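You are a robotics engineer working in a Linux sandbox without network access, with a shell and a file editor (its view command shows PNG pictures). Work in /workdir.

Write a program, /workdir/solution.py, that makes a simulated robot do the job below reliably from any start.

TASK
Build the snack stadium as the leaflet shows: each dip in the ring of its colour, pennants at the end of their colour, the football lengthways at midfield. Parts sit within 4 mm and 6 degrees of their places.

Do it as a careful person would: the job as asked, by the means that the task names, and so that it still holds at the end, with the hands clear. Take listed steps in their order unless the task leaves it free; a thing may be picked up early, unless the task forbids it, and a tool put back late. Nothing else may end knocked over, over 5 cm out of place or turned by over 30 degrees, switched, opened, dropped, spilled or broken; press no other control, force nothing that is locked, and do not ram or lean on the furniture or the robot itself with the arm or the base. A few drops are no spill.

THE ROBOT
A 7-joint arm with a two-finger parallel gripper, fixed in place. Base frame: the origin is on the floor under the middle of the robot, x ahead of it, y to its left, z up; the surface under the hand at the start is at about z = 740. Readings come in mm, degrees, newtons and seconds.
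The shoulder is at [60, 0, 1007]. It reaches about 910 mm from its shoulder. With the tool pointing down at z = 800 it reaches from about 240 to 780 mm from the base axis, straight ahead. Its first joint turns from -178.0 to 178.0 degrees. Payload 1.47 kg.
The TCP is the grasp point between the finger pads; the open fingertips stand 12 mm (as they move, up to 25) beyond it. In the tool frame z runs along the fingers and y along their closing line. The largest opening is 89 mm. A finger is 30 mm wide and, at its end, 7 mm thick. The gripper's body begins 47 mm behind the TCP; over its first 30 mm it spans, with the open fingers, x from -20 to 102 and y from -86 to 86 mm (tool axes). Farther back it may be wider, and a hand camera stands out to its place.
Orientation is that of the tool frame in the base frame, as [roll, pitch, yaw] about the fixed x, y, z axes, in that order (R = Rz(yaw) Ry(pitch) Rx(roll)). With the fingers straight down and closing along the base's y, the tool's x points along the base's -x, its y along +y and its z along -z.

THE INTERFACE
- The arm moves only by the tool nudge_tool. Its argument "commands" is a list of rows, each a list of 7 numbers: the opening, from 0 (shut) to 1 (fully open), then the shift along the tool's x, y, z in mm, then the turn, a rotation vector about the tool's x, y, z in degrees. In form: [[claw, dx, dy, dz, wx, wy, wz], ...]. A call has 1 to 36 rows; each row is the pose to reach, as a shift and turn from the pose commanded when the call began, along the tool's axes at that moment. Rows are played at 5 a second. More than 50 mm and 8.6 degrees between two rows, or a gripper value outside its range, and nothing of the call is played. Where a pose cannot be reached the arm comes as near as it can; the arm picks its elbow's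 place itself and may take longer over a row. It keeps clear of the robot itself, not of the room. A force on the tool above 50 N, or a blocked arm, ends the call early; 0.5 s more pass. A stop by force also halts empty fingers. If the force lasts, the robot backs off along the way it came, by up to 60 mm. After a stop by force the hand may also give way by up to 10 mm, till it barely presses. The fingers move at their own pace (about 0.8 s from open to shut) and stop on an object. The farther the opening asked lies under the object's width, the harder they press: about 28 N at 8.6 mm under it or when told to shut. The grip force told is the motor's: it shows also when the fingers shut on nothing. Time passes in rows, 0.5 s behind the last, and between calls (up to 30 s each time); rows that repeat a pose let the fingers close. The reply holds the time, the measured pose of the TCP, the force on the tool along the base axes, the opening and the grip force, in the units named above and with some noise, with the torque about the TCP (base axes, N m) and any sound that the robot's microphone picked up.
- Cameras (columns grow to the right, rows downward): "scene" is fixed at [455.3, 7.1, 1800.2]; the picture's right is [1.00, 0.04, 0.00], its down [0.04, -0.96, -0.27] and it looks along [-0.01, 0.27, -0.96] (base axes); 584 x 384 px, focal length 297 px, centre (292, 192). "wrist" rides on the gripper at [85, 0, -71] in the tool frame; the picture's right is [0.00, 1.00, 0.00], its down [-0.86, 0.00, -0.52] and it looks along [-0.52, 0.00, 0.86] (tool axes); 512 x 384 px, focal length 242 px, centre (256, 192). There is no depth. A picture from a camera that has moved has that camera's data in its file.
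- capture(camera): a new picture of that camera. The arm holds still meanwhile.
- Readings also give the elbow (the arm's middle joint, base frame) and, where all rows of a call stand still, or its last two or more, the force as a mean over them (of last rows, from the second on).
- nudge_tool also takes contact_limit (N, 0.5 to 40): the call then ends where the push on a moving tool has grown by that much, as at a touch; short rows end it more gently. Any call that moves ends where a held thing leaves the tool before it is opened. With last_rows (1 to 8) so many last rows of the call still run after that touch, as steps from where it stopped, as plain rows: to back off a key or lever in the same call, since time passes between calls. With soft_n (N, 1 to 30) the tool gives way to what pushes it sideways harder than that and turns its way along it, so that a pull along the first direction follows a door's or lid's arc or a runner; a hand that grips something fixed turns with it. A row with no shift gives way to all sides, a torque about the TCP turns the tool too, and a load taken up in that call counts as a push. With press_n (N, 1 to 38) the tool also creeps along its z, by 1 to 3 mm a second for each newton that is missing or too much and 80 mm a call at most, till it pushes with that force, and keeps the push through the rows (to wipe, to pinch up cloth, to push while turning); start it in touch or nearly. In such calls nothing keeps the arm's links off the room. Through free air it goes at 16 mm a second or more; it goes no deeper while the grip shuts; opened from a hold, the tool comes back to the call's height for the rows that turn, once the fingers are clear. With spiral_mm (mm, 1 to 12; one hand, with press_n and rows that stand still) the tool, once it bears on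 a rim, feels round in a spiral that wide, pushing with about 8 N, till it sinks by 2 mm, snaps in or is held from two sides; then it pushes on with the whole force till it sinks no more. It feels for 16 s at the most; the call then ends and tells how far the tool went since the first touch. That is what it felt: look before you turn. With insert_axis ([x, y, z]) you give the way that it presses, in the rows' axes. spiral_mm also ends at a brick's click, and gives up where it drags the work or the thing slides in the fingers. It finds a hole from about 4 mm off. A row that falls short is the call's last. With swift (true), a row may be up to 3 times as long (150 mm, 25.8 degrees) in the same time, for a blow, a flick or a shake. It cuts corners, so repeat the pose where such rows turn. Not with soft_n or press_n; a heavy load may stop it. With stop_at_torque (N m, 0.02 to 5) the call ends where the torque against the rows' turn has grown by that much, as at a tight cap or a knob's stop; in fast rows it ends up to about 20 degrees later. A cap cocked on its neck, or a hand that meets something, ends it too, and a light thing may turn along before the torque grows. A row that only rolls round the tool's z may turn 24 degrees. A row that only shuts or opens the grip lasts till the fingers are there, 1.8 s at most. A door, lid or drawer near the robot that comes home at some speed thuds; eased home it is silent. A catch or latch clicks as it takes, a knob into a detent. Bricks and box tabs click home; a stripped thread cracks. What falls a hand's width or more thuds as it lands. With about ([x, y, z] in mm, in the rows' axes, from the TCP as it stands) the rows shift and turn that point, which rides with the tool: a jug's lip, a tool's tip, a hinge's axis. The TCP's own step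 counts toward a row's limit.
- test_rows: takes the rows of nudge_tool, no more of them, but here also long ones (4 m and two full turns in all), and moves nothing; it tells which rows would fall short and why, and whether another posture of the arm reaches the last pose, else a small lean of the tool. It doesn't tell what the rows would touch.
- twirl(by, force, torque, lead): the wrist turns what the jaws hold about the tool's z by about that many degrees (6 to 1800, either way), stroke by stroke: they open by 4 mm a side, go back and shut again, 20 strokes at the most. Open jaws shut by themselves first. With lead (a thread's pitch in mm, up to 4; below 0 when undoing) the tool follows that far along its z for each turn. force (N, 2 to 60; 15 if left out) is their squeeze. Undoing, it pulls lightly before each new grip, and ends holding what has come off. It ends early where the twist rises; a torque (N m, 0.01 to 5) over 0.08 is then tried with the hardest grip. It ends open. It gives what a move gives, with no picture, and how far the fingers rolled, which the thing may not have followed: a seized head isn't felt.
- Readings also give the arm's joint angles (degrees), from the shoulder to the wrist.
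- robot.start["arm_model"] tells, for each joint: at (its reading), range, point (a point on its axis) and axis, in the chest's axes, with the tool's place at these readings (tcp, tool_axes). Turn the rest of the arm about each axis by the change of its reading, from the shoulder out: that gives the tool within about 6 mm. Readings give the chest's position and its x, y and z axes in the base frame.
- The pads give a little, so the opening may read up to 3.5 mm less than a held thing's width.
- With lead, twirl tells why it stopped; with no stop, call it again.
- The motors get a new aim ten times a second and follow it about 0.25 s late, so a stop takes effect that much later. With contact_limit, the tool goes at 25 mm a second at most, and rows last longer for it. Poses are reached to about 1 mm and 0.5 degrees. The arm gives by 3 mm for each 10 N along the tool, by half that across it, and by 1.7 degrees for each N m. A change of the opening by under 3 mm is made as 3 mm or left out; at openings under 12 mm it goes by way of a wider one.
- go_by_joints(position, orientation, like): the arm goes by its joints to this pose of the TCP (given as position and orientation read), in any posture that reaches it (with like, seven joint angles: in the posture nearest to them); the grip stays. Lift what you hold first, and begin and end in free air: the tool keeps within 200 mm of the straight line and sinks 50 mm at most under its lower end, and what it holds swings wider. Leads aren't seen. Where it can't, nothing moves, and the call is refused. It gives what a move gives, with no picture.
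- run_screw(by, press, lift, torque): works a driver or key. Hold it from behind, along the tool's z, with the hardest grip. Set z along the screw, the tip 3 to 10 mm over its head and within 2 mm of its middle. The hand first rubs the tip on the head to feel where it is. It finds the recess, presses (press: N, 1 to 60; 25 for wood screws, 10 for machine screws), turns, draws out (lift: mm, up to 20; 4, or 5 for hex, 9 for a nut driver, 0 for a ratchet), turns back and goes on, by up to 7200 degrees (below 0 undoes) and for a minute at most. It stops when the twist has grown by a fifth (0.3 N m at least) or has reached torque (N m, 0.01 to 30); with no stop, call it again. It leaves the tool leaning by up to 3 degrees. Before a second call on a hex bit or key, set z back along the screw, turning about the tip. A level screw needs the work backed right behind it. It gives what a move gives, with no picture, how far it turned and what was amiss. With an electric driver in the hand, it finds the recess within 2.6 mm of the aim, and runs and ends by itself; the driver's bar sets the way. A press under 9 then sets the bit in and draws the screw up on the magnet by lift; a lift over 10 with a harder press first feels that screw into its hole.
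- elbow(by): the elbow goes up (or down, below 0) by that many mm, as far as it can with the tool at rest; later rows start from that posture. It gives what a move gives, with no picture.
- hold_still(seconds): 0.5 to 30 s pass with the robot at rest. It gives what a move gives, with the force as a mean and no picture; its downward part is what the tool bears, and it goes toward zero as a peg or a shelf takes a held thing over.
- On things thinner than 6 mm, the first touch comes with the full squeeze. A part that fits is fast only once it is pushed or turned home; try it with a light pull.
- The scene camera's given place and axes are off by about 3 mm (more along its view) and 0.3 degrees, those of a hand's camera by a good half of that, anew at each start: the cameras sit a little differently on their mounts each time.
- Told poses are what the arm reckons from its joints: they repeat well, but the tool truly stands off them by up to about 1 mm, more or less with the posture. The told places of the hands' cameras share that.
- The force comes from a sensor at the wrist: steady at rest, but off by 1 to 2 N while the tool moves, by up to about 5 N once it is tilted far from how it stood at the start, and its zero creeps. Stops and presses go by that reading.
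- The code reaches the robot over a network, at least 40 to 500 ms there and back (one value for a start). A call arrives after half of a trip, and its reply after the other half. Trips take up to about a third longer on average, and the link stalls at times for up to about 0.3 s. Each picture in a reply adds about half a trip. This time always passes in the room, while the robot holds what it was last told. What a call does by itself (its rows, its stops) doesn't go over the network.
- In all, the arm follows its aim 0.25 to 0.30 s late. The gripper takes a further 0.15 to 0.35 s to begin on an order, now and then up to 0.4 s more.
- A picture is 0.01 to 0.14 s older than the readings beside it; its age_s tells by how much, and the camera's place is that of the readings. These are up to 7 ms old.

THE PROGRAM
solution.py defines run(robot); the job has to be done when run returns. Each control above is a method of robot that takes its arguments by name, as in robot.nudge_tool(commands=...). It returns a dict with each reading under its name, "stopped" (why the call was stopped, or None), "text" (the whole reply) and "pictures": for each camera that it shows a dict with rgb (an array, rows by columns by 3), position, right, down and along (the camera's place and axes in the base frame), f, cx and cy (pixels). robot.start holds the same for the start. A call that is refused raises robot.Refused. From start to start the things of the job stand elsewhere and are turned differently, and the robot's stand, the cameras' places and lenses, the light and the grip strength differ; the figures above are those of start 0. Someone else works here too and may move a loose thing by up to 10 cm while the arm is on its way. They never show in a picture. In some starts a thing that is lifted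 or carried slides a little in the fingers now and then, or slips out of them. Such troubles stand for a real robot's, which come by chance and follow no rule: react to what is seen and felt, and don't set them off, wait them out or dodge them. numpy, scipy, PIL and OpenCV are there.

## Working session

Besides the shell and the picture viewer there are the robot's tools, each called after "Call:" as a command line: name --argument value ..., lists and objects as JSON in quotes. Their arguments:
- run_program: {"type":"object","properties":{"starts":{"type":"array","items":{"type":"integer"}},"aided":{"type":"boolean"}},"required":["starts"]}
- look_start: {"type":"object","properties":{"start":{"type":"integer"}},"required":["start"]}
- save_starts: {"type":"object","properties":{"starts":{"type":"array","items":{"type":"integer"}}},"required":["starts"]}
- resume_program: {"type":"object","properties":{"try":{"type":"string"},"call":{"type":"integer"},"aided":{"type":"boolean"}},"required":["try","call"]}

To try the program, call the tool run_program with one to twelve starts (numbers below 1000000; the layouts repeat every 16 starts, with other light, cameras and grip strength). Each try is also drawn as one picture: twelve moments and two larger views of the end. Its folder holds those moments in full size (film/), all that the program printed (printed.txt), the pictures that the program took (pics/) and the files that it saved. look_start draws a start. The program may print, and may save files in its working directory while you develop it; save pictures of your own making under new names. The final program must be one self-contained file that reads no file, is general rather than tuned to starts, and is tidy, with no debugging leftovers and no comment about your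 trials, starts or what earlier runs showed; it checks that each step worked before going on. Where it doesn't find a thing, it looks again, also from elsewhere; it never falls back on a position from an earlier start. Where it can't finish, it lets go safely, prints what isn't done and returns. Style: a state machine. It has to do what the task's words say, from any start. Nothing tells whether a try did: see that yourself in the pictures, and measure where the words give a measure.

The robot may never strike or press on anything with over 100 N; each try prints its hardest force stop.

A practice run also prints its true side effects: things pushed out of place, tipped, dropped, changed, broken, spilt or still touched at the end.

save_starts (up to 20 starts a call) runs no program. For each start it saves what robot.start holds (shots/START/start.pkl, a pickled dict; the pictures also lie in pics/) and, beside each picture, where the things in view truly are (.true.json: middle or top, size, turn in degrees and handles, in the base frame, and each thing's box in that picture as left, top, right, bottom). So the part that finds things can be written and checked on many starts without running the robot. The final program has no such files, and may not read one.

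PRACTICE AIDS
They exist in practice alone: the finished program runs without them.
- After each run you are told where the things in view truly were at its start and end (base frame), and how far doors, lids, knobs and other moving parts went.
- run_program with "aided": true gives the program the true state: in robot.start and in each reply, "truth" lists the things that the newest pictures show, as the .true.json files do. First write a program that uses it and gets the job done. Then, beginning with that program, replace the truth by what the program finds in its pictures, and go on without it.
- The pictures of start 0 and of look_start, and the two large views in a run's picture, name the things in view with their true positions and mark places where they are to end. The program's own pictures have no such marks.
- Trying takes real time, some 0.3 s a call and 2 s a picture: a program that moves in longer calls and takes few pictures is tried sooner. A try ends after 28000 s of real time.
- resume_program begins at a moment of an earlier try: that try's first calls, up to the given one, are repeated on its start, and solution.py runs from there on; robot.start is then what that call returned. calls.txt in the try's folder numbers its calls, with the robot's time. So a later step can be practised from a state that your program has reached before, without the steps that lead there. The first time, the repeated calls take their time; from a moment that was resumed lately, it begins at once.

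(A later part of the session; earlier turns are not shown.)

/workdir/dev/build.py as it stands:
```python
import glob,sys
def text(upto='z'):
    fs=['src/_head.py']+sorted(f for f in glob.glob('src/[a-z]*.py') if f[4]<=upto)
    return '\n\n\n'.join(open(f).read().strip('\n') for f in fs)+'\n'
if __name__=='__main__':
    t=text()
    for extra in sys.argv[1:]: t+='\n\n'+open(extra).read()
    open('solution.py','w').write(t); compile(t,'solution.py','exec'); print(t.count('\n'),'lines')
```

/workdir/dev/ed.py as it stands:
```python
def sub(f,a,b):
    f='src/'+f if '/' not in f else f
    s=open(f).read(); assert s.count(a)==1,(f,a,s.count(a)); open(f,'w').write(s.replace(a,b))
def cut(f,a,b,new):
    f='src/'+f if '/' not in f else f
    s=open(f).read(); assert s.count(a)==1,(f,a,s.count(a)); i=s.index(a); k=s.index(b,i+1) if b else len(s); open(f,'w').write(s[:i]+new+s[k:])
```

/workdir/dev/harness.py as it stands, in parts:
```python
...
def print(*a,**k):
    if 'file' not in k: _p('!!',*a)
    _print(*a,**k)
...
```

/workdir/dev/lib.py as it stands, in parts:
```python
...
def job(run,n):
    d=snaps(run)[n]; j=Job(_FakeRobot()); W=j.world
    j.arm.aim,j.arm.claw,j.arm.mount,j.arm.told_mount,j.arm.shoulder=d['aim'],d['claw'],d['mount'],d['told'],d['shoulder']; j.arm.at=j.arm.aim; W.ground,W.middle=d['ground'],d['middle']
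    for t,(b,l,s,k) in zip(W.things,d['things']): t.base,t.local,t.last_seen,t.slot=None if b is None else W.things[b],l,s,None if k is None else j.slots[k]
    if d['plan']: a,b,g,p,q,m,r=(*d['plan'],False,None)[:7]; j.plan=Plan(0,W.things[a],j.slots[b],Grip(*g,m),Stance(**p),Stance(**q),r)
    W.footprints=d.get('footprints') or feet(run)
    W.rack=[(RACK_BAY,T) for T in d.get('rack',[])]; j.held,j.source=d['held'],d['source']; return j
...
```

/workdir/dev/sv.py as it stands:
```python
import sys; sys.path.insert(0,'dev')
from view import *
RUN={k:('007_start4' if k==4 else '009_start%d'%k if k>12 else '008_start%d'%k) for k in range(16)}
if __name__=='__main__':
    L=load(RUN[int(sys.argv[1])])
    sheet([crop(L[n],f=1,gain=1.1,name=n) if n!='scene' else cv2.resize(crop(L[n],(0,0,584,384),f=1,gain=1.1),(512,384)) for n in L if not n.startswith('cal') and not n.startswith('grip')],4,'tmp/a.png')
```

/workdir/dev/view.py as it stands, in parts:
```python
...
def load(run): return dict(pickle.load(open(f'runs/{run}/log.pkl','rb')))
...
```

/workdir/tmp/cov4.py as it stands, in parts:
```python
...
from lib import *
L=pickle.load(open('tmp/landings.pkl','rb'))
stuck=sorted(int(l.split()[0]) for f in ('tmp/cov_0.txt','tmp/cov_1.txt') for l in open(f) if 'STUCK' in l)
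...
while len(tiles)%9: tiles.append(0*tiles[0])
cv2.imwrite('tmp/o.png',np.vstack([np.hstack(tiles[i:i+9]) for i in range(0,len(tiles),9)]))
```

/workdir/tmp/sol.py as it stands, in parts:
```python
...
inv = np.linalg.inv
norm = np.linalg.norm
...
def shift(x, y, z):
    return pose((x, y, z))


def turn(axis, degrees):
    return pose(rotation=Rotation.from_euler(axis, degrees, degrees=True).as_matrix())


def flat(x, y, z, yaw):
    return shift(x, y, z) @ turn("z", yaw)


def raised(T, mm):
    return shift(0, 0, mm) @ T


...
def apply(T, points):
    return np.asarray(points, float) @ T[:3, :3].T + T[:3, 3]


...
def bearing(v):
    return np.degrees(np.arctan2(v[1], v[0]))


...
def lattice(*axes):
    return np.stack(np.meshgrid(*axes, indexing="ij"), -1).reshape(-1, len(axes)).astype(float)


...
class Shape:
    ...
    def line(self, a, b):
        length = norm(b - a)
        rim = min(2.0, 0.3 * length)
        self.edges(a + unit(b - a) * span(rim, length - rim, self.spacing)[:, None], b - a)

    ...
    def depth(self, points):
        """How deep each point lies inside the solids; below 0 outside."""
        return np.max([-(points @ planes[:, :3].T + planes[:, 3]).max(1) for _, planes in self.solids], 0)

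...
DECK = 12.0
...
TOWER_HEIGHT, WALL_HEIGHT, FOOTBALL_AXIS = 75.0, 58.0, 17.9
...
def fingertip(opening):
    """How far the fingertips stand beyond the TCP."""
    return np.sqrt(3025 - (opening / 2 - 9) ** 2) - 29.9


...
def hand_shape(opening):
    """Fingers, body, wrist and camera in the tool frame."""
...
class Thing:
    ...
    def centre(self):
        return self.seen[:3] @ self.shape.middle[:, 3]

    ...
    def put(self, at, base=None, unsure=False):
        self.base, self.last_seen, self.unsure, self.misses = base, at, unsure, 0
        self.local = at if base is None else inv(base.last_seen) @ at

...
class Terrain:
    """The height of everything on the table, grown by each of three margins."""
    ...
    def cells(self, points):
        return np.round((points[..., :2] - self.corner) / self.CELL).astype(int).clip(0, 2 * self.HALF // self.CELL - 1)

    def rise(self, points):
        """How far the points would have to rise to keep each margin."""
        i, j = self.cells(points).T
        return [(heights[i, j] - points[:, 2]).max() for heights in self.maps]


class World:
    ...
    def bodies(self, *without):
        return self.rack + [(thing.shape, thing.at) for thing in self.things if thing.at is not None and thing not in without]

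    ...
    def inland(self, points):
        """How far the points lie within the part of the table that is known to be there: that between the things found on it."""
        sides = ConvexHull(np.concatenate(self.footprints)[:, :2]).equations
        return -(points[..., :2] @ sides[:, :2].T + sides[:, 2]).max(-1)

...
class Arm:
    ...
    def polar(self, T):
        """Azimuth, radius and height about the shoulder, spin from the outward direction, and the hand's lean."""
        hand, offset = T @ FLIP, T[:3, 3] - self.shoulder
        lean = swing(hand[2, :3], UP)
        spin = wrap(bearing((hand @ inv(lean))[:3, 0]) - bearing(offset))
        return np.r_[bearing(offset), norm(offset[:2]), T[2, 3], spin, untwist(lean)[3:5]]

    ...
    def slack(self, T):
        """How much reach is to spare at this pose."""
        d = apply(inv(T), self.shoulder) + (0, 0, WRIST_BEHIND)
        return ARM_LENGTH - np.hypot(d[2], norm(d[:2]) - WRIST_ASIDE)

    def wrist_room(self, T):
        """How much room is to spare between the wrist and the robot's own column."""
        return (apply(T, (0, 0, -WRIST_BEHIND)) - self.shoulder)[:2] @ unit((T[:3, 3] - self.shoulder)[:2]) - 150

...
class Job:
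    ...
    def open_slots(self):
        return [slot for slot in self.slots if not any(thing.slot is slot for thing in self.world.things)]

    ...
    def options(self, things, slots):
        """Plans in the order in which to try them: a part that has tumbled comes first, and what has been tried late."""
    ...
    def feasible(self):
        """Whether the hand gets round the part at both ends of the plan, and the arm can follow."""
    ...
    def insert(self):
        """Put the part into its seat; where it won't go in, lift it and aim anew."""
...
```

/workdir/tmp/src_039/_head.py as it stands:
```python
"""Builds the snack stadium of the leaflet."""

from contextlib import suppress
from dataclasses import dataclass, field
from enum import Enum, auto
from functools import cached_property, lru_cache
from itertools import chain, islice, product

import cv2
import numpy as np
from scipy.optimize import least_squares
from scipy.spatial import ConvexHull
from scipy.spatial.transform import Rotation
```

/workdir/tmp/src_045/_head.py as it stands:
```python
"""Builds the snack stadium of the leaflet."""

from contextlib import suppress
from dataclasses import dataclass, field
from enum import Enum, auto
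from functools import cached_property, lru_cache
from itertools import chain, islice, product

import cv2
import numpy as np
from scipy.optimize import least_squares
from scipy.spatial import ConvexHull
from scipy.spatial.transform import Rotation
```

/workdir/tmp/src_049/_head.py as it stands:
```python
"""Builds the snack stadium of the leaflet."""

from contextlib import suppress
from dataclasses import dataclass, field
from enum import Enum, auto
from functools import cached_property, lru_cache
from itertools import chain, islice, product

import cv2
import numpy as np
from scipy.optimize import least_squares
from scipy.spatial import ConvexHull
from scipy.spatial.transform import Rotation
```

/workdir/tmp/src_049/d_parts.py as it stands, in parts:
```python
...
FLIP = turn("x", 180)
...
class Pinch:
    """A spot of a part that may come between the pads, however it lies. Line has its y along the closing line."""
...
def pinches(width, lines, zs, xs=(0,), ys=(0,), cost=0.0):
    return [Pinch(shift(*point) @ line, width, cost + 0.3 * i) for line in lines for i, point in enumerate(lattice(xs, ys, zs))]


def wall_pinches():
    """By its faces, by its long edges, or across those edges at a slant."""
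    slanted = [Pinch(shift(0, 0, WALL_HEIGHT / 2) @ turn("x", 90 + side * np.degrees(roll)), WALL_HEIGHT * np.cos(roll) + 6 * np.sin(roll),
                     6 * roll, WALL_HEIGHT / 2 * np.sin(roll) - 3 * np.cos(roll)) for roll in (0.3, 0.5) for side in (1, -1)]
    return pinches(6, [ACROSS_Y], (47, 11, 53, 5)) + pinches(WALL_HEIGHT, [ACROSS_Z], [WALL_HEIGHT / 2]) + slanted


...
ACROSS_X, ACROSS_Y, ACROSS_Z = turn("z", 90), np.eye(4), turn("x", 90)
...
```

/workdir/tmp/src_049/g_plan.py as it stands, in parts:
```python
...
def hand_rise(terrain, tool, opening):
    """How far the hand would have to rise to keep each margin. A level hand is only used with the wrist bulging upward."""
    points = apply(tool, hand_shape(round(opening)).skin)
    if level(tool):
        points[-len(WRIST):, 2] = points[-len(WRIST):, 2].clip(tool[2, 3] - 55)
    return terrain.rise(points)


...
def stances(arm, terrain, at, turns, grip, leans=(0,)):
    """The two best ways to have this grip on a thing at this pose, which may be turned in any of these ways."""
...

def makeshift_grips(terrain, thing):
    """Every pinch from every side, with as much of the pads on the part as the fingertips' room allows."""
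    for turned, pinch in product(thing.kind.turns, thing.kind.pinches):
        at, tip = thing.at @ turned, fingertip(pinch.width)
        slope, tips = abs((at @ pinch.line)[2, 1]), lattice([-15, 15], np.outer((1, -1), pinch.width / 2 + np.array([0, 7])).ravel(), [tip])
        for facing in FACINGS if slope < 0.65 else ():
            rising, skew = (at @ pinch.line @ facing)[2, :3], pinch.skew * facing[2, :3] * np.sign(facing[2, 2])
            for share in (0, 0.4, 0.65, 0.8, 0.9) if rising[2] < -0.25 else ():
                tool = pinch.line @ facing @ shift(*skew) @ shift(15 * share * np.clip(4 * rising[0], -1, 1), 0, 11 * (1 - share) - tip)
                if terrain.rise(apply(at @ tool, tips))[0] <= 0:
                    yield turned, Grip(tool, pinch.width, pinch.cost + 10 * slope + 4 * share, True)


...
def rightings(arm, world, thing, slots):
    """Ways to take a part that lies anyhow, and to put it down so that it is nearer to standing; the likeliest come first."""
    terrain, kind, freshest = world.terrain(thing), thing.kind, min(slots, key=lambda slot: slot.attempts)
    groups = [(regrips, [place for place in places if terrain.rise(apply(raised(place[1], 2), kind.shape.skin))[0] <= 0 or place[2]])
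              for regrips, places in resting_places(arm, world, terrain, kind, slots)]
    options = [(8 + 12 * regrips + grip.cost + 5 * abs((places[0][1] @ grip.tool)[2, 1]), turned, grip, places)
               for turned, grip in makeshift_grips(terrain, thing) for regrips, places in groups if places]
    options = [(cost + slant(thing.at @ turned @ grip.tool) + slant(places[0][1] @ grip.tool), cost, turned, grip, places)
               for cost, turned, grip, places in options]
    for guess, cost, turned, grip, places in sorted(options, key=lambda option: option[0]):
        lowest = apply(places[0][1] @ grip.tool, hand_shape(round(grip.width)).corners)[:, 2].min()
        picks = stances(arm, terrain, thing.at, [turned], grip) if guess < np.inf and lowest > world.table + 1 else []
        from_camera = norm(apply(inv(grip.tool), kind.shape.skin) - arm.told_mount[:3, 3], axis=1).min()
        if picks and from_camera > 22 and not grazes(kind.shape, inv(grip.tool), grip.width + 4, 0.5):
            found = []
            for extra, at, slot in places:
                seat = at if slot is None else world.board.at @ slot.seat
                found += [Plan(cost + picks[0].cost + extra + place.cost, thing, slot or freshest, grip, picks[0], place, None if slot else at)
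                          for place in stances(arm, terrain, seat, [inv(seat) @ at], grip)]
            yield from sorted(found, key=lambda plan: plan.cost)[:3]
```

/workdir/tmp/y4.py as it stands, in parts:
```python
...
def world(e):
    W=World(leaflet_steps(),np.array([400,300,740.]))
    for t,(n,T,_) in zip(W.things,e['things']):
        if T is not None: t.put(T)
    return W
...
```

```bash
cd /workdir && cp -r src tmp/src_055 && cat >> src/g_plan.py <<'E'


# ---------------------------------------------------------------- freeing a part that no grip gets at

@dataclass
class Drag:
    cost: float
    thing: Thing
    tool: np.ndarray            # the shut fingertips on top of the part
    move: np.ndarray


def escapes(arm, world, thing):
    """Level moves that take the part past everything to a roomier spot or into easier reach, each with a cost."""
    heights = apply(thing.at, thing.shape.corners)[:, 2]
    others = np.concatenate([apply(at, shape.skin) for shape, at in world.bodies(thing)])
    others = others[(others[:, 2] > heights.min() + 2) & (norm(others[:, :2] - thing.centre[:2], axis=1) < 450)]
    beside, towering = others[others[:, 2] < heights.max() + 2], others[::4]
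    shadows = np.c_[towering[:, :2], np.full(len(towering), thing.centre[2])]

    def depths(points, move):
        return thing.shape.depth(apply(inv(thing.at), points - move))

    def cost(move):
        cramped = (depths(shadows, move) + 0.7 * (towering[:, 2] - heights.min()).clip(0, 80)).max(initial=-30)
        return cramped + 0.04 * norm(move) + 0.15 * max(0, abs(norm((thing.centre + move - arm.shoulder)[:2]) - 470) - 70)

    present = cost(np.zeros(3))
    for heading in [bearing(thing.at[:3, np.argmin(abs(thing.at[2, :3]))]) + angle for angle in range(0, 360, 10)]:
        moves = []
        for distance in range(8, 260, 8):
            move = distance * turn("z", heading)[:3, 0]
            if depths(beside, move).max(initial=0) > 1.5 or world.inland(thing.centre + move) < min(0, world.inland(thing.centre)):
                break
            moves.append(move)
        yield from ((cost(move), move) for move in moves[::-3] if cost(move) < present - 5)


def drags(arm, world, thing):
    """Ways to slide a part over what it lies on, with the shut fingertips pressed on top of it; the best come first."""
    heights = apply(thing.at, thing.shape.corners)[:, 2] - world.table
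    if heights.min() > DECK + 2 or np.ptp(heights) > 60:
        return
    terrain, own, tools = world.terrain(thing), Terrain([(thing.shape, thing.at)], world.middle, world.table), []

    def possible(tool):
        return arm.slack(raised(tool, 100)) > 10 and arm.wrist_room(tool) > -20 and hand_rise(terrain, tool, 0)[0] <= 0

    spots = apply(thing.at, np.unique([pinch.line[:3, 3].round() for pinch in thing.kind.pinches], axis=0))
    for spot, spin, tilt, lean in product(spots, range(-120, 121, 20), (0, 15, 30), (0, 12, -12, 24, -24)):
        tool = flat(*spot, bearing(spot - arm.shoulder) + spin) @ FLIP @ turn("y", tilt) @ turn("x", lean)
        tool = tool @ shift(15 * np.sign(tilt), 0, -fingertip(0))
        tool = raised(tool, own.rise(apply(tool, hand_shape(0).skin))[0] - Terrain.MARGINS[0])
        if possible(tool):
            tight = hand_rise(terrain, tool, 0)[1] > 0
            tools.append((0.05 * norm(spot - thing.centre) + 0.01 * abs(spin) + 0.2 * tilt + 0.1 * abs(lean) + 4 * tight, tool))
    tools.sort(key=lambda pair: pair[0])
    for cost, move in sorted(escapes(arm, world, thing), key=lambda pair: pair[0])[:60]:
        way = [shift(*move * share) for share in np.linspace(1, 0, int(norm(move) / 6) + 2)]
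        fitting = (Drag(cost + extra, thing, tool, move) for extra, tool in tools if all(possible(step @ tool) for step in way))
        yield from islice(fitting, 1)
E
PYTHONPATH=dev python - <<'E'
from ed import *
sub('d_parts.py','pinches(WALL_HEIGHT, [ACROSS_Z], [WALL_HEIGHT / 2]) + slanted','pinches(WALL_HEIGHT, [ACROSS_Z], [WALL_HEIGHT / 2]) + slanted')
E
cat > tmp/cov5.py <<'E'
import sys; sys.path.insert(0,'dev')
from lib import *
L=pickle.load(open('tmp/landings.pkl','rb')); part=int(sys.argv[1]); only=pickle.load(open(sys.argv[2],'rb')) if '.' in sys.argv[2] else list(map(int,sys.argv[2:]))
for i in list(only)[part::2] if part<2 else only:
    run,n,name,at,pushed=L[i]
    j=job(run,n); W=j.world; t=j.plan.thing; j.held=None; j.arm.joints=[0]*7; j.arm.reaches=lambda p:True; t.put(at); t0=time.process_time(); notes=[]
    for k in range(4):
        slots=[s for s in j.open_slots() if s.kind is t.kind]; ok=None
        for j.plan in j.options([t],slots):
            if j.feasible(): ok=j.plan; break
        if ok or k==3: break
        t1=time.process_time(); d=next(drags(j.arm,W,t),None)
        if d is None: notes.append('nodrag(%d esc)'%len(list(escapes(j.arm,W,t)))); break
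        notes.append('drag %.0fmm c%.0f %s %.0fs'%(norm(d.move),d.cost,j.arm.polar(d.tool)[3:].round(),time.process_time()-t1)); t.put(shift(*d.move)@t.at)
    print(i,name,'|','pushed' if pushed else 'free','OK %.0f'%ok.cost if ok else 'STUCK',notes,'%.0fs'%(time.process_time()-t0),flush=True)
E
(python tmp/cov5.py 0 tmp/stuck0.pkl > tmp/cov_0.txt 2>&1 &) ; sleep 3; (python tmp/cov5.py 1 tmp/stuck0.pkl > tmp/cov_1.txt 2>&1 &) ; sleep 2; for i in $(seq 55); do pgrep -f cov5.py >/dev/null || break; sleep 10; done; cat tmp/cov_?.txt | sort -k3,3 -k1,1n | cut -c1-170
```

```text
18 blue pennant | pushed OK 29 ['drag 144mm c39 [ 13. -22. -31.] 2s'] 4s
36 blue pennant | pushed STUCK ['nodrag(122 esc)'] 5s
37 blue pennant | pushed STUCK ['nodrag(0 esc)'] 2s
56 blue pennant | free STUCK ['nodrag(0 esc)'] 3s
76 blue pennant | free STUCK ['drag 48mm c47 [  4.  23. -15.] 1s', 'drag 24mm c31 [ 22.  12. -15.] 1s', 'nodrag(0 esc)'] 7s
79 blue pennant | pushed STUCK ['nodrag(49 esc)'] 7s
96 orange pennant | pushed OK 37 ['drag 80mm c47 [-60.  12.   0.] 3s'] 11s
99 orange pennant | pushed OK 36 ['drag 160mm c10 [-39.  24.   0.] 3s'] 8s
119 orange pennant | pushed OK 36 ['drag 176mm c19 [-24. -23. -15.] 3s'] 8s
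136 blue pennant | pushed STUCK ['drag 8mm c64 [  8.  22. -31.] 1s', 'nodrag(0 esc)'] 3s
139 orange pennant | pushed OK 21 ['drag 208mm c-20 [ 0. -0.  0.] 2s'] 9s
156 blue pennant | pushed OK 37 ['drag 24mm c22 [ 0. -0.  0.] 2s'] 12s
178 blue pennant | pushed OK 40 ['drag 104mm c42 [ 56. -23. -15.] 2s'] 6s
196 blue pennant | free OK 19 ['drag 88mm c32 [-24. -23. -15.] 2s'] 10s
198 orange pennant | pushed OK 15 ['drag 256mm c-3 [ 2. 24.  0.] 3s'] 13s
216 blue pennant | pushed OK 36 ['drag 48mm c28 [ -0. -12.   0.] 2s'] 11s
237 orange pennant | pushed OK 18 ['drag 96mm c9 [ -4. -23. -15.] 2s'] 16s
256 blue pennant | pushed STUCK ['nodrag(4 esc)'] 3s
259 orange pennant | pushed OK 36 ['drag 136mm c11 [-39.  24.   0.] 3s'] 7s
296 blue pennant | free STUCK ['nodrag(0 esc)'] 2s
299 orange pennant | pushed OK 35 ['drag 128mm c-14 [-117.   23.  -15.] 2s'] 9s
316 blue pennant | pushed STUCK ['drag 40mm c32 [  5.  23. -15.] 1s', 'nodrag(0 esc)'] 5s
318 blue pennant | pushed OK 20 ['drag 216mm c7 [ 0. -0.  0.] 6s'] 14s
319 orange pennant | pushed OK 36 ['drag 96mm c30 [ 0. 12.  0.] 2s'] 8s
5 goal post | free STUCK ['nodrag(27 esc)'] 3s
84 goal post | pushed OK 12 ['drag 96mm c-7 [-40. -12.   0.] 3s'] 7s
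205 goal post | pushed OK 13 ['drag 208mm c11 [40. 12.  0.] 3s'] 8s
305 goal post | pushed OK 13 ['drag 40mm c7 [-60.  12.   0.] 4s'] 8s
11 long wall | pushed STUCK ['nodrag(0 esc)'] 5s
52 long wall | pushed OK 28 ['drag 88mm c-4 [ 0. -0.  0.] 2s'] 9s
53 short wall | pushed OK 28 ['drag 96mm c2 [ 0. -0.  0.] 1s'] 10s
54 short wall | pushed OK 34 ['drag 152mm c10 [40. -0.  0.] 1s'] 10s
73 short wall | pushed STUCK ['drag 16mm c33 [ 0. -0.  0.] 1s', 'nodrag(0 esc)'] 8s
91 long wall | pushed STUCK ['nodrag(0 esc)'] 5s
92 long wall | pushed OK 31 ['drag 88mm c18 [-40.  -0.   0.] 1s'] 9s
93 short wall | pushed STUCK ['drag 56mm c26 [ 0. -0.  0.] 1s', 'nodrag(0 esc)'] 10s
114 short wall | pushed STUCK ['nodrag(0 esc)'] 4s
131 long wall | pushed STUCK ['nodrag(0 esc)'] 5s
152 long wall | pushed OK 26 ['drag 72mm c8 [-20.  -0.   0.] 1s'] 9s
172 long wall | pushed STUCK ['drag 120mm c51 [-60.  12.   0.] 1s', 'nodrag(0 esc)'] 6s
173 short wall | pushed OK 34 ['drag 104mm c32 [ 0. -0.  0.] 1s'] 8s
214 short wall | pushed OK 28 ['drag 200mm c-22 [ 0. -0.  0.] 1s'] 11s
233 short wall | pushed STUCK ['nodrag(0 esc)'] 6s
234 short wall | pushed OK 33 ['drag 104mm c-2 [ 0. -0.  0.] 1s'] 11s
253 short wall | pushed STUCK ['nodrag(0 esc)'] 5s
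271 long wall | pushed STUCK ['nodrag(0 esc)'] 4s
273 short wall | pushed STUCK ['nodrag(0 esc)'] 5s
274 short wall | pushed STUCK ['drag 64mm c16 [ 0. -0.  0.] 1s', 'nodrag(0 esc)'] 9s
292 long wall | pushed OK 28 ['drag 176mm c19 [-60.  -0.   0.] 1s'] 7s
293 short wall | pushed STUCK ['drag 8mm c25 [ 0. -0.  0.] 1s', 'nodrag(0 esc)'] 9s
294 short wall | pushed STUCK ['drag 32mm c14 [ 0. -0.  0.] 1s', 'nodrag(0 esc)'] 8s
311 long wall | pushed OK 31 ['drag 48mm c55 [ 0. -0.  0.] 1s'] 10s
313 short wall | pushed STUCK ['nodrag(0 esc)'] 6s
314 short wall | pushed OK 28 ['drag 176mm c25 [ 39. -24.   0.] 1s'] 9s
35 scoreboard | pushed OK 25 ['drag 96mm c1 [ 0. -0.  0.] 3s'] 8s
206 football | free STUCK ['nodrag(60 esc)'] 12s
255 scoreboard | free OK 1 ['drag 80mm c-27 [ 0. -0.  0.] 4s'] 6s
266 football | pushed OK 37 ['drag 64mm c-8 [-20.  -0.   0.] 6s'] 10s
287 tower | pushed OK 10 ['drag 72mm c26 [-40.  -0.   0.] 2s'] 8s
295 scoreboard | pushed OK 6 ['drag 88mm c3 [-20.  12.   0.] 14s'] 19s
315 scoreboard | pushed OK 24 ['drag 160mm c-24 [ 0. -0.  0.] 3s'] 8s
```

```bash
cd /workdir && PYTHONPATH=dev python - <<'E'
from ed import *
sub('d_parts.py','''    return pinches(6, [ACROSS_Y], (47, 11, 53, 5)) + pinches(WALL_HEIGHT, [ACROSS_Z], [WALL_HEIGHT / 2]) + slanted''',
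'''    straight_across = [Pinch(shift(x, 0, WALL_HEIGHT / 2) @ ACROSS_Z, WALL_HEIGHT, abs(x) / 5) for x in (0, 25, -25, 50, -50, 70, -70)]
    return pinches(6, [ACROSS_Y], (47, 11, 53, 5)) + straight_across + slanted''')
import pickle
s=sorted(int(l.split()[0]) for f in ('tmp/cov_0.txt','tmp/cov_1.txt') for l in open(f) if 'wall' in l); pickle.dump(s,open('tmp/stuckw.pkl','wb'))
E
(python tmp/cov5.py 0 tmp/stuckw.pkl > tmp/cov_0.txt 2>&1 &) ; sleep 3; (python tmp/cov5.py 1 tmp/stuckw.pkl > tmp/cov_1.txt 2>&1 &) ; sleep 2; for i in $(seq 55); do pgrep -f cov5.py >/dev/null || break; sleep 10; done; cat tmp/cov_?.txt | sort -k3,3 -k1,1n | cut -c1-170; python tmp/p77.py
```

```text
11 long wall | pushed OK 33 [] 5s
52 long wall | pushed OK 28 ['drag 88mm c-4 [ 0. -0.  0.] 3s'] 11s
53 short wall | pushed OK 46 [] 4s
54 short wall | pushed OK 32 [] 5s
73 short wall | pushed OK 40 [] 4s
91 long wall | pushed STUCK ['nodrag(0 esc)'] 6s
92 long wall | pushed OK 31 ['drag 88mm c18 [-40.  -0.   0.] 3s'] 11s
93 short wall | pushed OK 36 ['drag 56mm c26 [ 0. -0.  0.] 2s'] 11s
114 short wall | pushed OK 44 [] 4s
131 long wall | pushed STUCK ['nodrag(0 esc)'] 6s
152 long wall | pushed OK 26 ['drag 72mm c8 [-20.  -0.   0.] 3s'] 10s
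172 long wall | pushed OK 49 [] 3s
173 short wall | pushed OK 34 ['drag 104mm c32 [ 0. -0.  0.] 2s'] 9s
214 short wall | pushed OK 44 [] 6s
233 short wall | pushed OK 42 [] 6s
234 short wall | pushed OK 37 [] 6s
253 short wall | pushed STUCK ['nodrag(0 esc)'] 6s
271 long wall | pushed OK 37 [] 4s
273 short wall | pushed OK 40 [] 5s
274 short wall | pushed OK 39 [] 5s
292 long wall | pushed OK 36 [] 4s
293 short wall | pushed STUCK ['drag 8mm c25 [ 0. -0.  0.] 2s', 'nodrag(0 esc)'] 12s
294 short wall | pushed OK 40 [] 4s
311 long wall | pushed OK 31 ['drag 48mm c55 [ 0. -0.  0.] 2s'] 11s
313 short wall | pushed OK 39 [] 5s
314 short wall | pushed OK 33 [] 5s
rack in wall frame [[[32.8, -91.0], [-127.2, -89.2], [33.2, -51.0], [-126.8, -49.2]], [[32.3, -51.5], [-127.7, -49.7], [32.8, -11.5], [-127.2, -9.7]], [[32.0, -131.4], [-128.0, -129.5], [32.5, -91.4], [-127.5, -89.5]], [[31.3, -171.8], [-128.7, -169.9], [31.8, -131.8], [-128.2, -129.9]]]
328 grips; pickable 2
 group 0 17
 group 0 17
 group 2 72
 group 2 72
6 plans 4.7s
rack in wall frame [[[32.8, -91.0], [-127.2, -89.2], [33.2, -51.0], [-126.8, -49.2]], [[32.3, -51.5], [-127.7, -49.7], [32.8, -11.5], [-127.2, -9.7]], [[32.0, -131.4], [-128.0, -129.5], [32.5, -91.4], [-127.5, -89.5]], [[31.3, -171.8], [-128.7, -169.9], [31.8, -131.8], [-128.2, -129.9]]]
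328 grips; pickable 0
 group 0 27
 group 0 27
 group 2 72
 group 2 72
0 plans 4.2s
```

```bash
cd /workdir && cat > tmp/cov6.py <<'E'
import sys; sys.path.insert(0,'dev')
from lib import *
L=pickle.load(open('tmp/landings.pkl','rb')); tiles=[]
for i in map(int,sys.argv[1:]):
    run,n,name,at,pushed=L[i]; j=job(run,n); W=j.world; t=j.plan.thing; t.put(at); ter=W.terrain(t)
    c=ter.cells(t.centre); H=np.pad(ter.maps[0],200)[c[0]:c[0]+400,c[1]:c[1]+400]; h=H-W.table
    im=cv2.applyColorMap(np.clip(h*2.2+40*(h>2),0,255).astype(np.uint8),cv2.COLORMAP_BONE)
    g=lattice(range(400),range(400)); inl=W.inland((g-200+c)*2+ter.corner).reshape(400,400); im[abs(inl)<1.2]=(0,255,0)
    for a,b in ter.cells(apply(at,t.shape.skin))-c+200: im[a,b]=(0,0,255)
    a,b=ter.cells(j.arm.shoulder)-c+200; cv2.line(im,(200,200),(int(b),int(a)),(255,100,0),1)
    cv2.putText(im,'%d r%.0f'%(i,norm((t.centre-j.arm.shoulder)[:2])),(2,12),0,.5,(0,255,255),1); im[:,-1]=im[-1]=255; tiles.append(im)
while len(tiles)%4: tiles.append(0*tiles[0])
cv2.imwrite('tmp/o.png',np.vstack([np.hstack(tiles[i:i+4]) for i in range(0,len(tiles),4)]))
E
python tmp/cov6.py 91 131 253 293 5 79 37 36
```

```text
(no output)
```

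View /workdir/tmp/o.png

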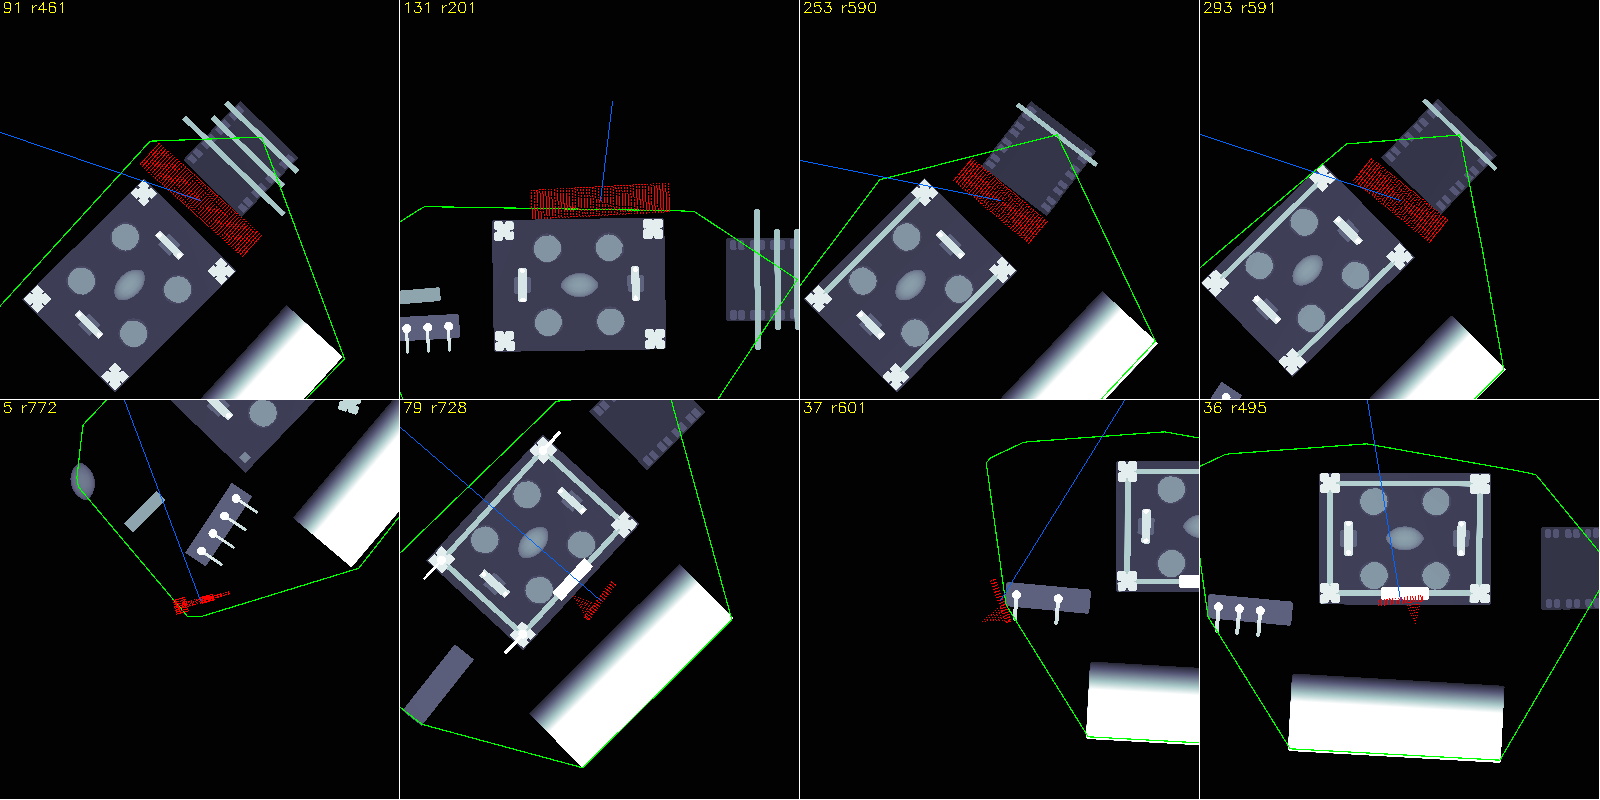

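```bash
cd /workdir && PYTHONPATH=dev python - <<'E'
from ed import *
cut('g_plan.py','def escapes(arm, world, thing):','def drags(','''def escapes(arm, world, thing, spots):
    """Level moves that take the part past everything, to more room around its spots or into easier reach; each with a cost."""
    heights = apply(thing.at, thing.shape.corners)[:, 2]
    others = np.concatenate([apply(at, shape.skin) for shape, at in world.bodies(thing)])
    others = others[(others[:, 2] > heights.min() + 2) & (norm(others[:, :2] - thing.centre[:2], axis=1) < 450)]
    beside, towering = others[others[:, 2] < heights.max() + 2], others[::4]

    def cost(move):
        apart = norm(towering[:, :2] - (spots + move)[:, None, :2], axis=2)
        room = (apart - 0.7 * (towering[:, 2] - heights.min()).clip(0, 80)).min(1, initial=55)
        remote = max(0, abs(norm((thing.centre + move - arm.shoulder)[:2]) - 470) - 70)
        return 0.04 * norm(move) + 0.15 * remote - (room.max() + room.mean()) / 2

    present, lengthways = cost(np.zeros(3)), bearing(thing.at[:3, np.argmin(abs(thing.at[2, :3]))])
    for heading in lengthways + np.arange(0, 360, 5):
        moves = []
        for move in np.outer(range(8, 260, 8), turn("z", heading)[:3, 0]):
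            bite = thing.shape.depth(apply(inv(thing.at), beside - move)).max(initial=0)
            if bite > 1.5 or world.inland(thing.centre + move) < min(0, world.inland(thing.centre) - 15):
                break
            moves.append(move)
        yield from ((price, move) for price, move in zip(map(cost, moves[::-3]), moves[::-3]) if price < present - 4)


''')
sub('g_plan.py','sorted(escapes(arm, world, thing), key=lambda pair: pair[0])[:60]','sorted(escapes(arm, world, thing, spots), key=lambda pair: pair[0])[:100]')
sub('tmp/cov5.py',"notes.append('nodrag(%d esc)'%len(list(escapes(j.arm,W,t))))","notes.append('nodrag')")
E
(python tmp/cov5.py 0 tmp/stuck0.pkl > tmp/cov_0.txt 2>&1 &) ; sleep 3; (python tmp/cov5.py 1 tmp/stuck0.pkl > tmp/cov_1.txt 2>&1 &) ; sleep 2; for i in $(seq 55); do pgrep -f cov5.py >/dev/null || break; sleep 10; done; cat tmp/cov_?.txt | sort -k3,3 -k1,1n | cut -c1-170 | grep -v "OK.*\[\]"; grep -c OK tmp/cov_?.txt
```

```text
18 blue pennant | pushed OK 20 ['drag 64mm c-7 [ 16. -23. -15.] 4s'] 10s
36 blue pennant | pushed STUCK ['nodrag'] 4s
37 blue pennant | pushed OK 25 ['drag 112mm c-41 [-60.  -0.   0.] 1s'] 9s
56 blue pennant | free STUCK ['nodrag'] 2s
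76 blue pennant | free OK 41 ['drag 48mm c12 [  4.  11. -30.] 1s'] 6s
79 blue pennant | pushed STUCK ['nodrag'] 6s
96 orange pennant | pushed OK 18 ['drag 96mm c1 [-60.  12.   0.] 4s'] 14s
99 orange pennant | pushed OK 36 ['drag 104mm c-24 [ -0. -12.   0.] 4s'] 10s
119 orange pennant | pushed OK 36 ['drag 152mm c-17 [ -0. -12.   0.] 4s'] 11s
136 blue pennant | pushed STUCK ['drag 40mm c26 [  8.  22. -31.] 1s', 'drag 16mm c3 [-60.  -0.   0.] 1s', 'nodrag'] 7s
139 orange pennant | pushed OK 35 ['drag 112mm c-49 [ 0. -0.  0.] 2s'] 11s
156 blue pennant | pushed OK 35 ['drag 160mm c-23 [ 0. -0.  0.] 3s'] 13s
178 blue pennant | pushed OK 37 ['drag 112mm c-4 [ 16. -23. -15.] 2s'] 7s
196 blue pennant | free OK 19 ['drag 160mm c-6 [-24. -23. -15.] 2s'] 10s
198 orange pennant | pushed OK 15 ['drag 112mm c-43 [ 2. 24.  0.] 3s'] 13s
216 blue pennant | pushed OK 35 ['drag 72mm c-15 [ -0. -12.   0.] 3s'] 14s
237 orange pennant | pushed OK 17 ['drag 112mm c-32 [ -4. -23. -15.] 2s'] 15s
256 blue pennant | pushed STUCK ['nodrag'] 3s
259 orange pennant | pushed OK 25 ['drag 184mm c-40 [-40.  12.   0.] 3s'] 10s
296 blue pennant | free STUCK ['drag 16mm c2 [-59.  -0. -15.] 2s', 'nodrag'] 6s
299 orange pennant | pushed OK 35 ['drag 128mm c-39 [-117.   23.  -15.] 2s'] 9s
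316 blue pennant | pushed STUCK ['drag 16mm c4 [  2.  12. -15.] 1s', 'nodrag'] 5s
318 blue pennant | pushed OK 36 ['drag 80mm c-26 [ -1. -24.   0.] 5s'] 12s
319 orange pennant | pushed OK 36 ['drag 96mm c-26 [ 0. 12.  0.] 2s'] 8s
5 goal post | free STUCK ['nodrag'] 1s
84 goal post | pushed OK 12 ['drag 80mm c-39 [-40. -12.   0.] 4s'] 9s
205 goal post | pushed OK 13 ['drag 208mm c-24 [40. 12.  0.] 3s'] 7s
305 goal post | pushed OK 13 ['drag 56mm c-34 [-60.  12.   0.] 5s'] 9s
52 long wall | pushed OK 27 ['drag 40mm c-36 [ 0. -0.  0.] 4s'] 13s
91 long wall | pushed STUCK ['nodrag'] 7s
92 long wall | pushed OK 27 ['drag 40mm c-34 [ 0. -0.  0.] 4s'] 12s
93 short wall | pushed STUCK ['drag 24mm c-25 [ 0. -0.  0.] 3s', 'nodrag'] 16s
131 long wall | pushed OK 27 ['drag 256mm c-17 [ 0. -0.  0.] 2s'] 12s
152 long wall | pushed OK 26 ['drag 40mm c-36 [ 0. -0.  0.] 3s'] 11s
173 short wall | pushed OK 28 ['drag 224mm c-32 [ 0. -0.  0.] 2s'] 9s
253 short wall | pushed STUCK ['nodrag'] 6s
293 short wall | pushed OK 34 ['drag 40mm c-27 [ 0. -0.  0.] 3s'] 10s
311 long wall | pushed OK 32 ['drag 16mm c-24 [ 0. -0.  0.] 2s'] 10s
35 scoreboard | pushed OK 25 ['drag 88mm c-43 [ 0. -0.  0.] 4s'] 9s
206 football | free STUCK ['nodrag'] 9s
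255 scoreboard | free OK 1 ['drag 80mm c-52 [ 0. -0.  0.] 5s'] 7s
266 football | pushed OK 34 ['drag 80mm c-42 [-20.  -0.   0.] 9s'] 12s
287 tower | pushed OK 11 ['drag 72mm c-19 [-40.  -0.   0.] 2s'] 8s
295 scoreboard | pushed OK 5 ['drag 72mm c-22 [-20.  12.   0.] 23s'] 27s
315 scoreboard | pushed OK 24 ['drag 88mm c-51 [ 0. -0.  0.] 4s'] 8s
tmp/cov_0.txt:21
tmp/cov_1.txt:28
```

```bash
cd /workdir && PYTHONPATH=dev python - <<'E'
from ed import *
sub('g_plan.py','''def makeshift_grips(terrain, thing):''','''def makeshift_grips(terrain, kind, lying):''')
sub('g_plan.py','''    for turned, pinch in product(thing.kind.turns, thing.kind.pinches):
        at, tip = thing.at @ turned, fingertip(pinch.width)''','''    for turned, pinch in product(kind.turns, kind.pinches):
        at, tip = lying @ turned, fingertip(pinch.width)''')
sub('g_plan.py','in makeshift_grips(terrain, thing) for','in makeshift_grips(terrain, kind, thing.at) for')
cut('g_plan.py','# ---------------------------------------------------------------- freeing a part',None,'''# ---------------------------------------------------------------- freeing a part that no grip gets at

@dataclass
class Drag:
    thing: Thing
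    tool: np.ndarray            # the shut fingertips on top of the part
    move: np.ndarray


def escapes(arm, world, thing, spots):
    """Level moves that take the part past everything; those come first that end with room around its spots and in easy reach."""
    heights = apply(thing.at, thing.shape.corners)[:, 2]
    others = np.concatenate([apply(at, shape.skin) for shape, at in world.bodies(thing)])
    others = others[(others[:, 2] > heights.min() + 2) & (norm(others[:, :2] - thing.centre[:2], axis=1) < 450)]
    beside, towering = others[others[:, 2] < heights.max() + 2], others[::4]

    def clear(move):
        on_table = world.inland(thing.centre + move) > min(0, world.inland(thing.centre) - 15)
        return on_table and thing.shape.depth(apply(inv(thing.at), beside - move)).max(initial=0) < 1.5

    def cost(move):
        apart = norm(towering[:, :2] - (spots + move)[:, None, :2], axis=2)
        room = (apart - 0.7 * (towering[:, 2] - heights.min()).clip(0, 80)).min(1, initial=55)
        remote = max(0, abs(norm((thing.centre + move - arm.shoulder)[:2]) - 470) - 70)
        return 0.04 * norm(move) + 0.15 * remote - (room.max() + room.mean()) / 2

    headings = bearing(thing.at[:3, np.argmin(abs(thing.at[2, :3]))]) + np.arange(0, 360, 5)
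    rays = [list(takewhile(clear, np.outer(range(8, 260, 8), turn("z", heading)[:3, 0]))) for heading in headings]
    return sorted((move for ray in rays for move in ray[:0:-2]), key=cost)


def fingertips_on(arm, world, thing, spots):
    """Tool poses with the shut fingertips on the part's top over these spots; the upright ones near its middle come first."""
    own, tools = Terrain([(thing.shape, thing.at)], world.middle, world.table), []
    for spot, spin, tilt, lean in product(spots, range(-120, 121, 20), (0, 15, 30), (0, 12, -12, 24, -24)):
        tool = flat(*spot, bearing(spot - arm.shoulder) + spin) @ FLIP @ turn("y", tilt) @ turn("x", lean)
        tool = tool @ shift(15 * np.sign(tilt), 0, -fingertip(0))
        cost = 0.05 * norm(spot - thing.centre) + 0.01 * abs(spin) + 0.2 * tilt + 0.1 * abs(lean)
        tools.append((cost, raised(tool, hand_rise(own, tool, 0)[0] - Terrain.MARGINS[0])))
    return [tool for _, tool in sorted(tools, key=lambda pair: pair[0])]


def drags(arm, world, thing):
    """Ways to slide a part over the table or the board, with the fingertips pressed on it, to where it can be gripped."""
    heights = apply(thing.at, thing.shape.corners)[:, 2] - world.table
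    if heights.min() > DECK + 2 or np.ptp(heights) > 60:
        return
    terrain, kind, tested = world.terrain(thing), thing.kind, []

    def fits(tool, margin):
        return arm.slack(raised(tool, 100)) > 10 and arm.wrist_room(tool) > -20 and hand_rise(terrain, tool, 0)[margin] <= 0

    def graspable(at):
        return any(stances(arm, terrain, at, [turned], grip) for turned, grip in makeshift_grips(terrain, kind, at))

    spots = apply(thing.at, np.unique([pinch.line[:3, 3].round() for pinch in kind.pinches], axis=0))
    tools = [(tool, margin) for margin, tool in product((1, 0), fingertips_on(arm, world, thing, spots)) if fits(tool, margin)]
    for move in escapes(arm, world, thing, spots) if tools else ():
        if len(tested) < 40 and all(norm(move - other) > 15 for other in tested):
            tested.append(move)
            way = [shift(*move * share) for share in np.linspace(1, 0, int(norm(move) / 6) + 2)]
            tool = next((tool for tool, margin in tools if all(fits(step @ tool, margin) for step in way)), None)
            if tool is not None and graspable(way[0] @ thing.at):
                yield Drag(thing, tool, move)
''')
sub('_head.py','islice, product','islice, product, takewhile')
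sub('tmp/cov5.py',"'drag %.0fmm c%.0f %s %.0fs'%(norm(d.move),d.cost,","'drag %.0fmm %s %.0fs'%(norm(d.move),")
E
(python tmp/cov5.py 0 tmp/stuck0.pkl > tmp/cov_0.txt 2>&1 &) ; sleep 3; (python tmp/cov5.py 1 tmp/stuck0.pkl > tmp/cov_1.txt 2>&1 &) ; sleep 2; for i in $(seq 56); do pgrep -f cov5.py >/dev/null || break; sleep 10; done; cat tmp/cov_?.txt | sort -k3,3 -k1,1n | cut -c1-170 | grep  "STUCK\|wall.*drag\|Error\|, 'drag"; grep -c OK tmp/cov_?.txt; cat tmp/cov_?.txt | wc -l
```

```text
36 blue pennant | pushed STUCK ['nodrag'] 2s
56 blue pennant | free STUCK ['drag 16mm [ 20.  -0. -30.] 4s', 'drag 16mm [80. -0.  0.] 4s', 'drag 24mm [80. -0.  0.] 2s'] 17s
79 blue pennant | pushed STUCK ['nodrag'] 2s
136 blue pennant | pushed STUCK ['nodrag'] 4s
256 blue pennant | pushed STUCK ['nodrag'] 4s
296 blue pennant | free STUCK ['drag 16mm [-59.  -0. -15.] 4s', 'drag 16mm [-60.  -0.   0.] 3s', 'drag 16mm [-60.  -0.   0.] 5s'] 19s
5 goal post | free STUCK ['nodrag'] 1s
52 long wall | pushed OK 27 ['drag 40mm [ 0. -0.  0.] 5s'] 14s
91 long wall | pushed OK 45 ['drag 32mm [ 0. -0.  0.] 4s'] 14s
92 long wall | pushed OK 27 ['drag 40mm [ 0. -0.  0.] 4s'] 12s
93 short wall | pushed OK 42 ['drag 32mm [ 0. -0.  0.] 6s'] 17s
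131 long wall | pushed OK 27 ['drag 256mm [ 0. -0.  0.] 2s'] 13s
152 long wall | pushed OK 26 ['drag 40mm [ 0. -0.  0.] 4s'] 12s
173 short wall | pushed OK 28 ['drag 224mm [20. -0.  0.] 3s'] 10s
253 short wall | pushed OK 32 ['drag 32mm [ 0. -0.  0.] 3s'] 11s
293 short wall | pushed OK 34 ['drag 48mm [ 0. -0.  0.] 3s'] 11s
311 long wall | pushed OK 32 ['drag 16mm [ 0. -0.  0.] 3s'] 11s
206 football | free STUCK ['nodrag'] 1s
tmp/cov_0.txt:25
tmp/cov_1.txt:28
61
```

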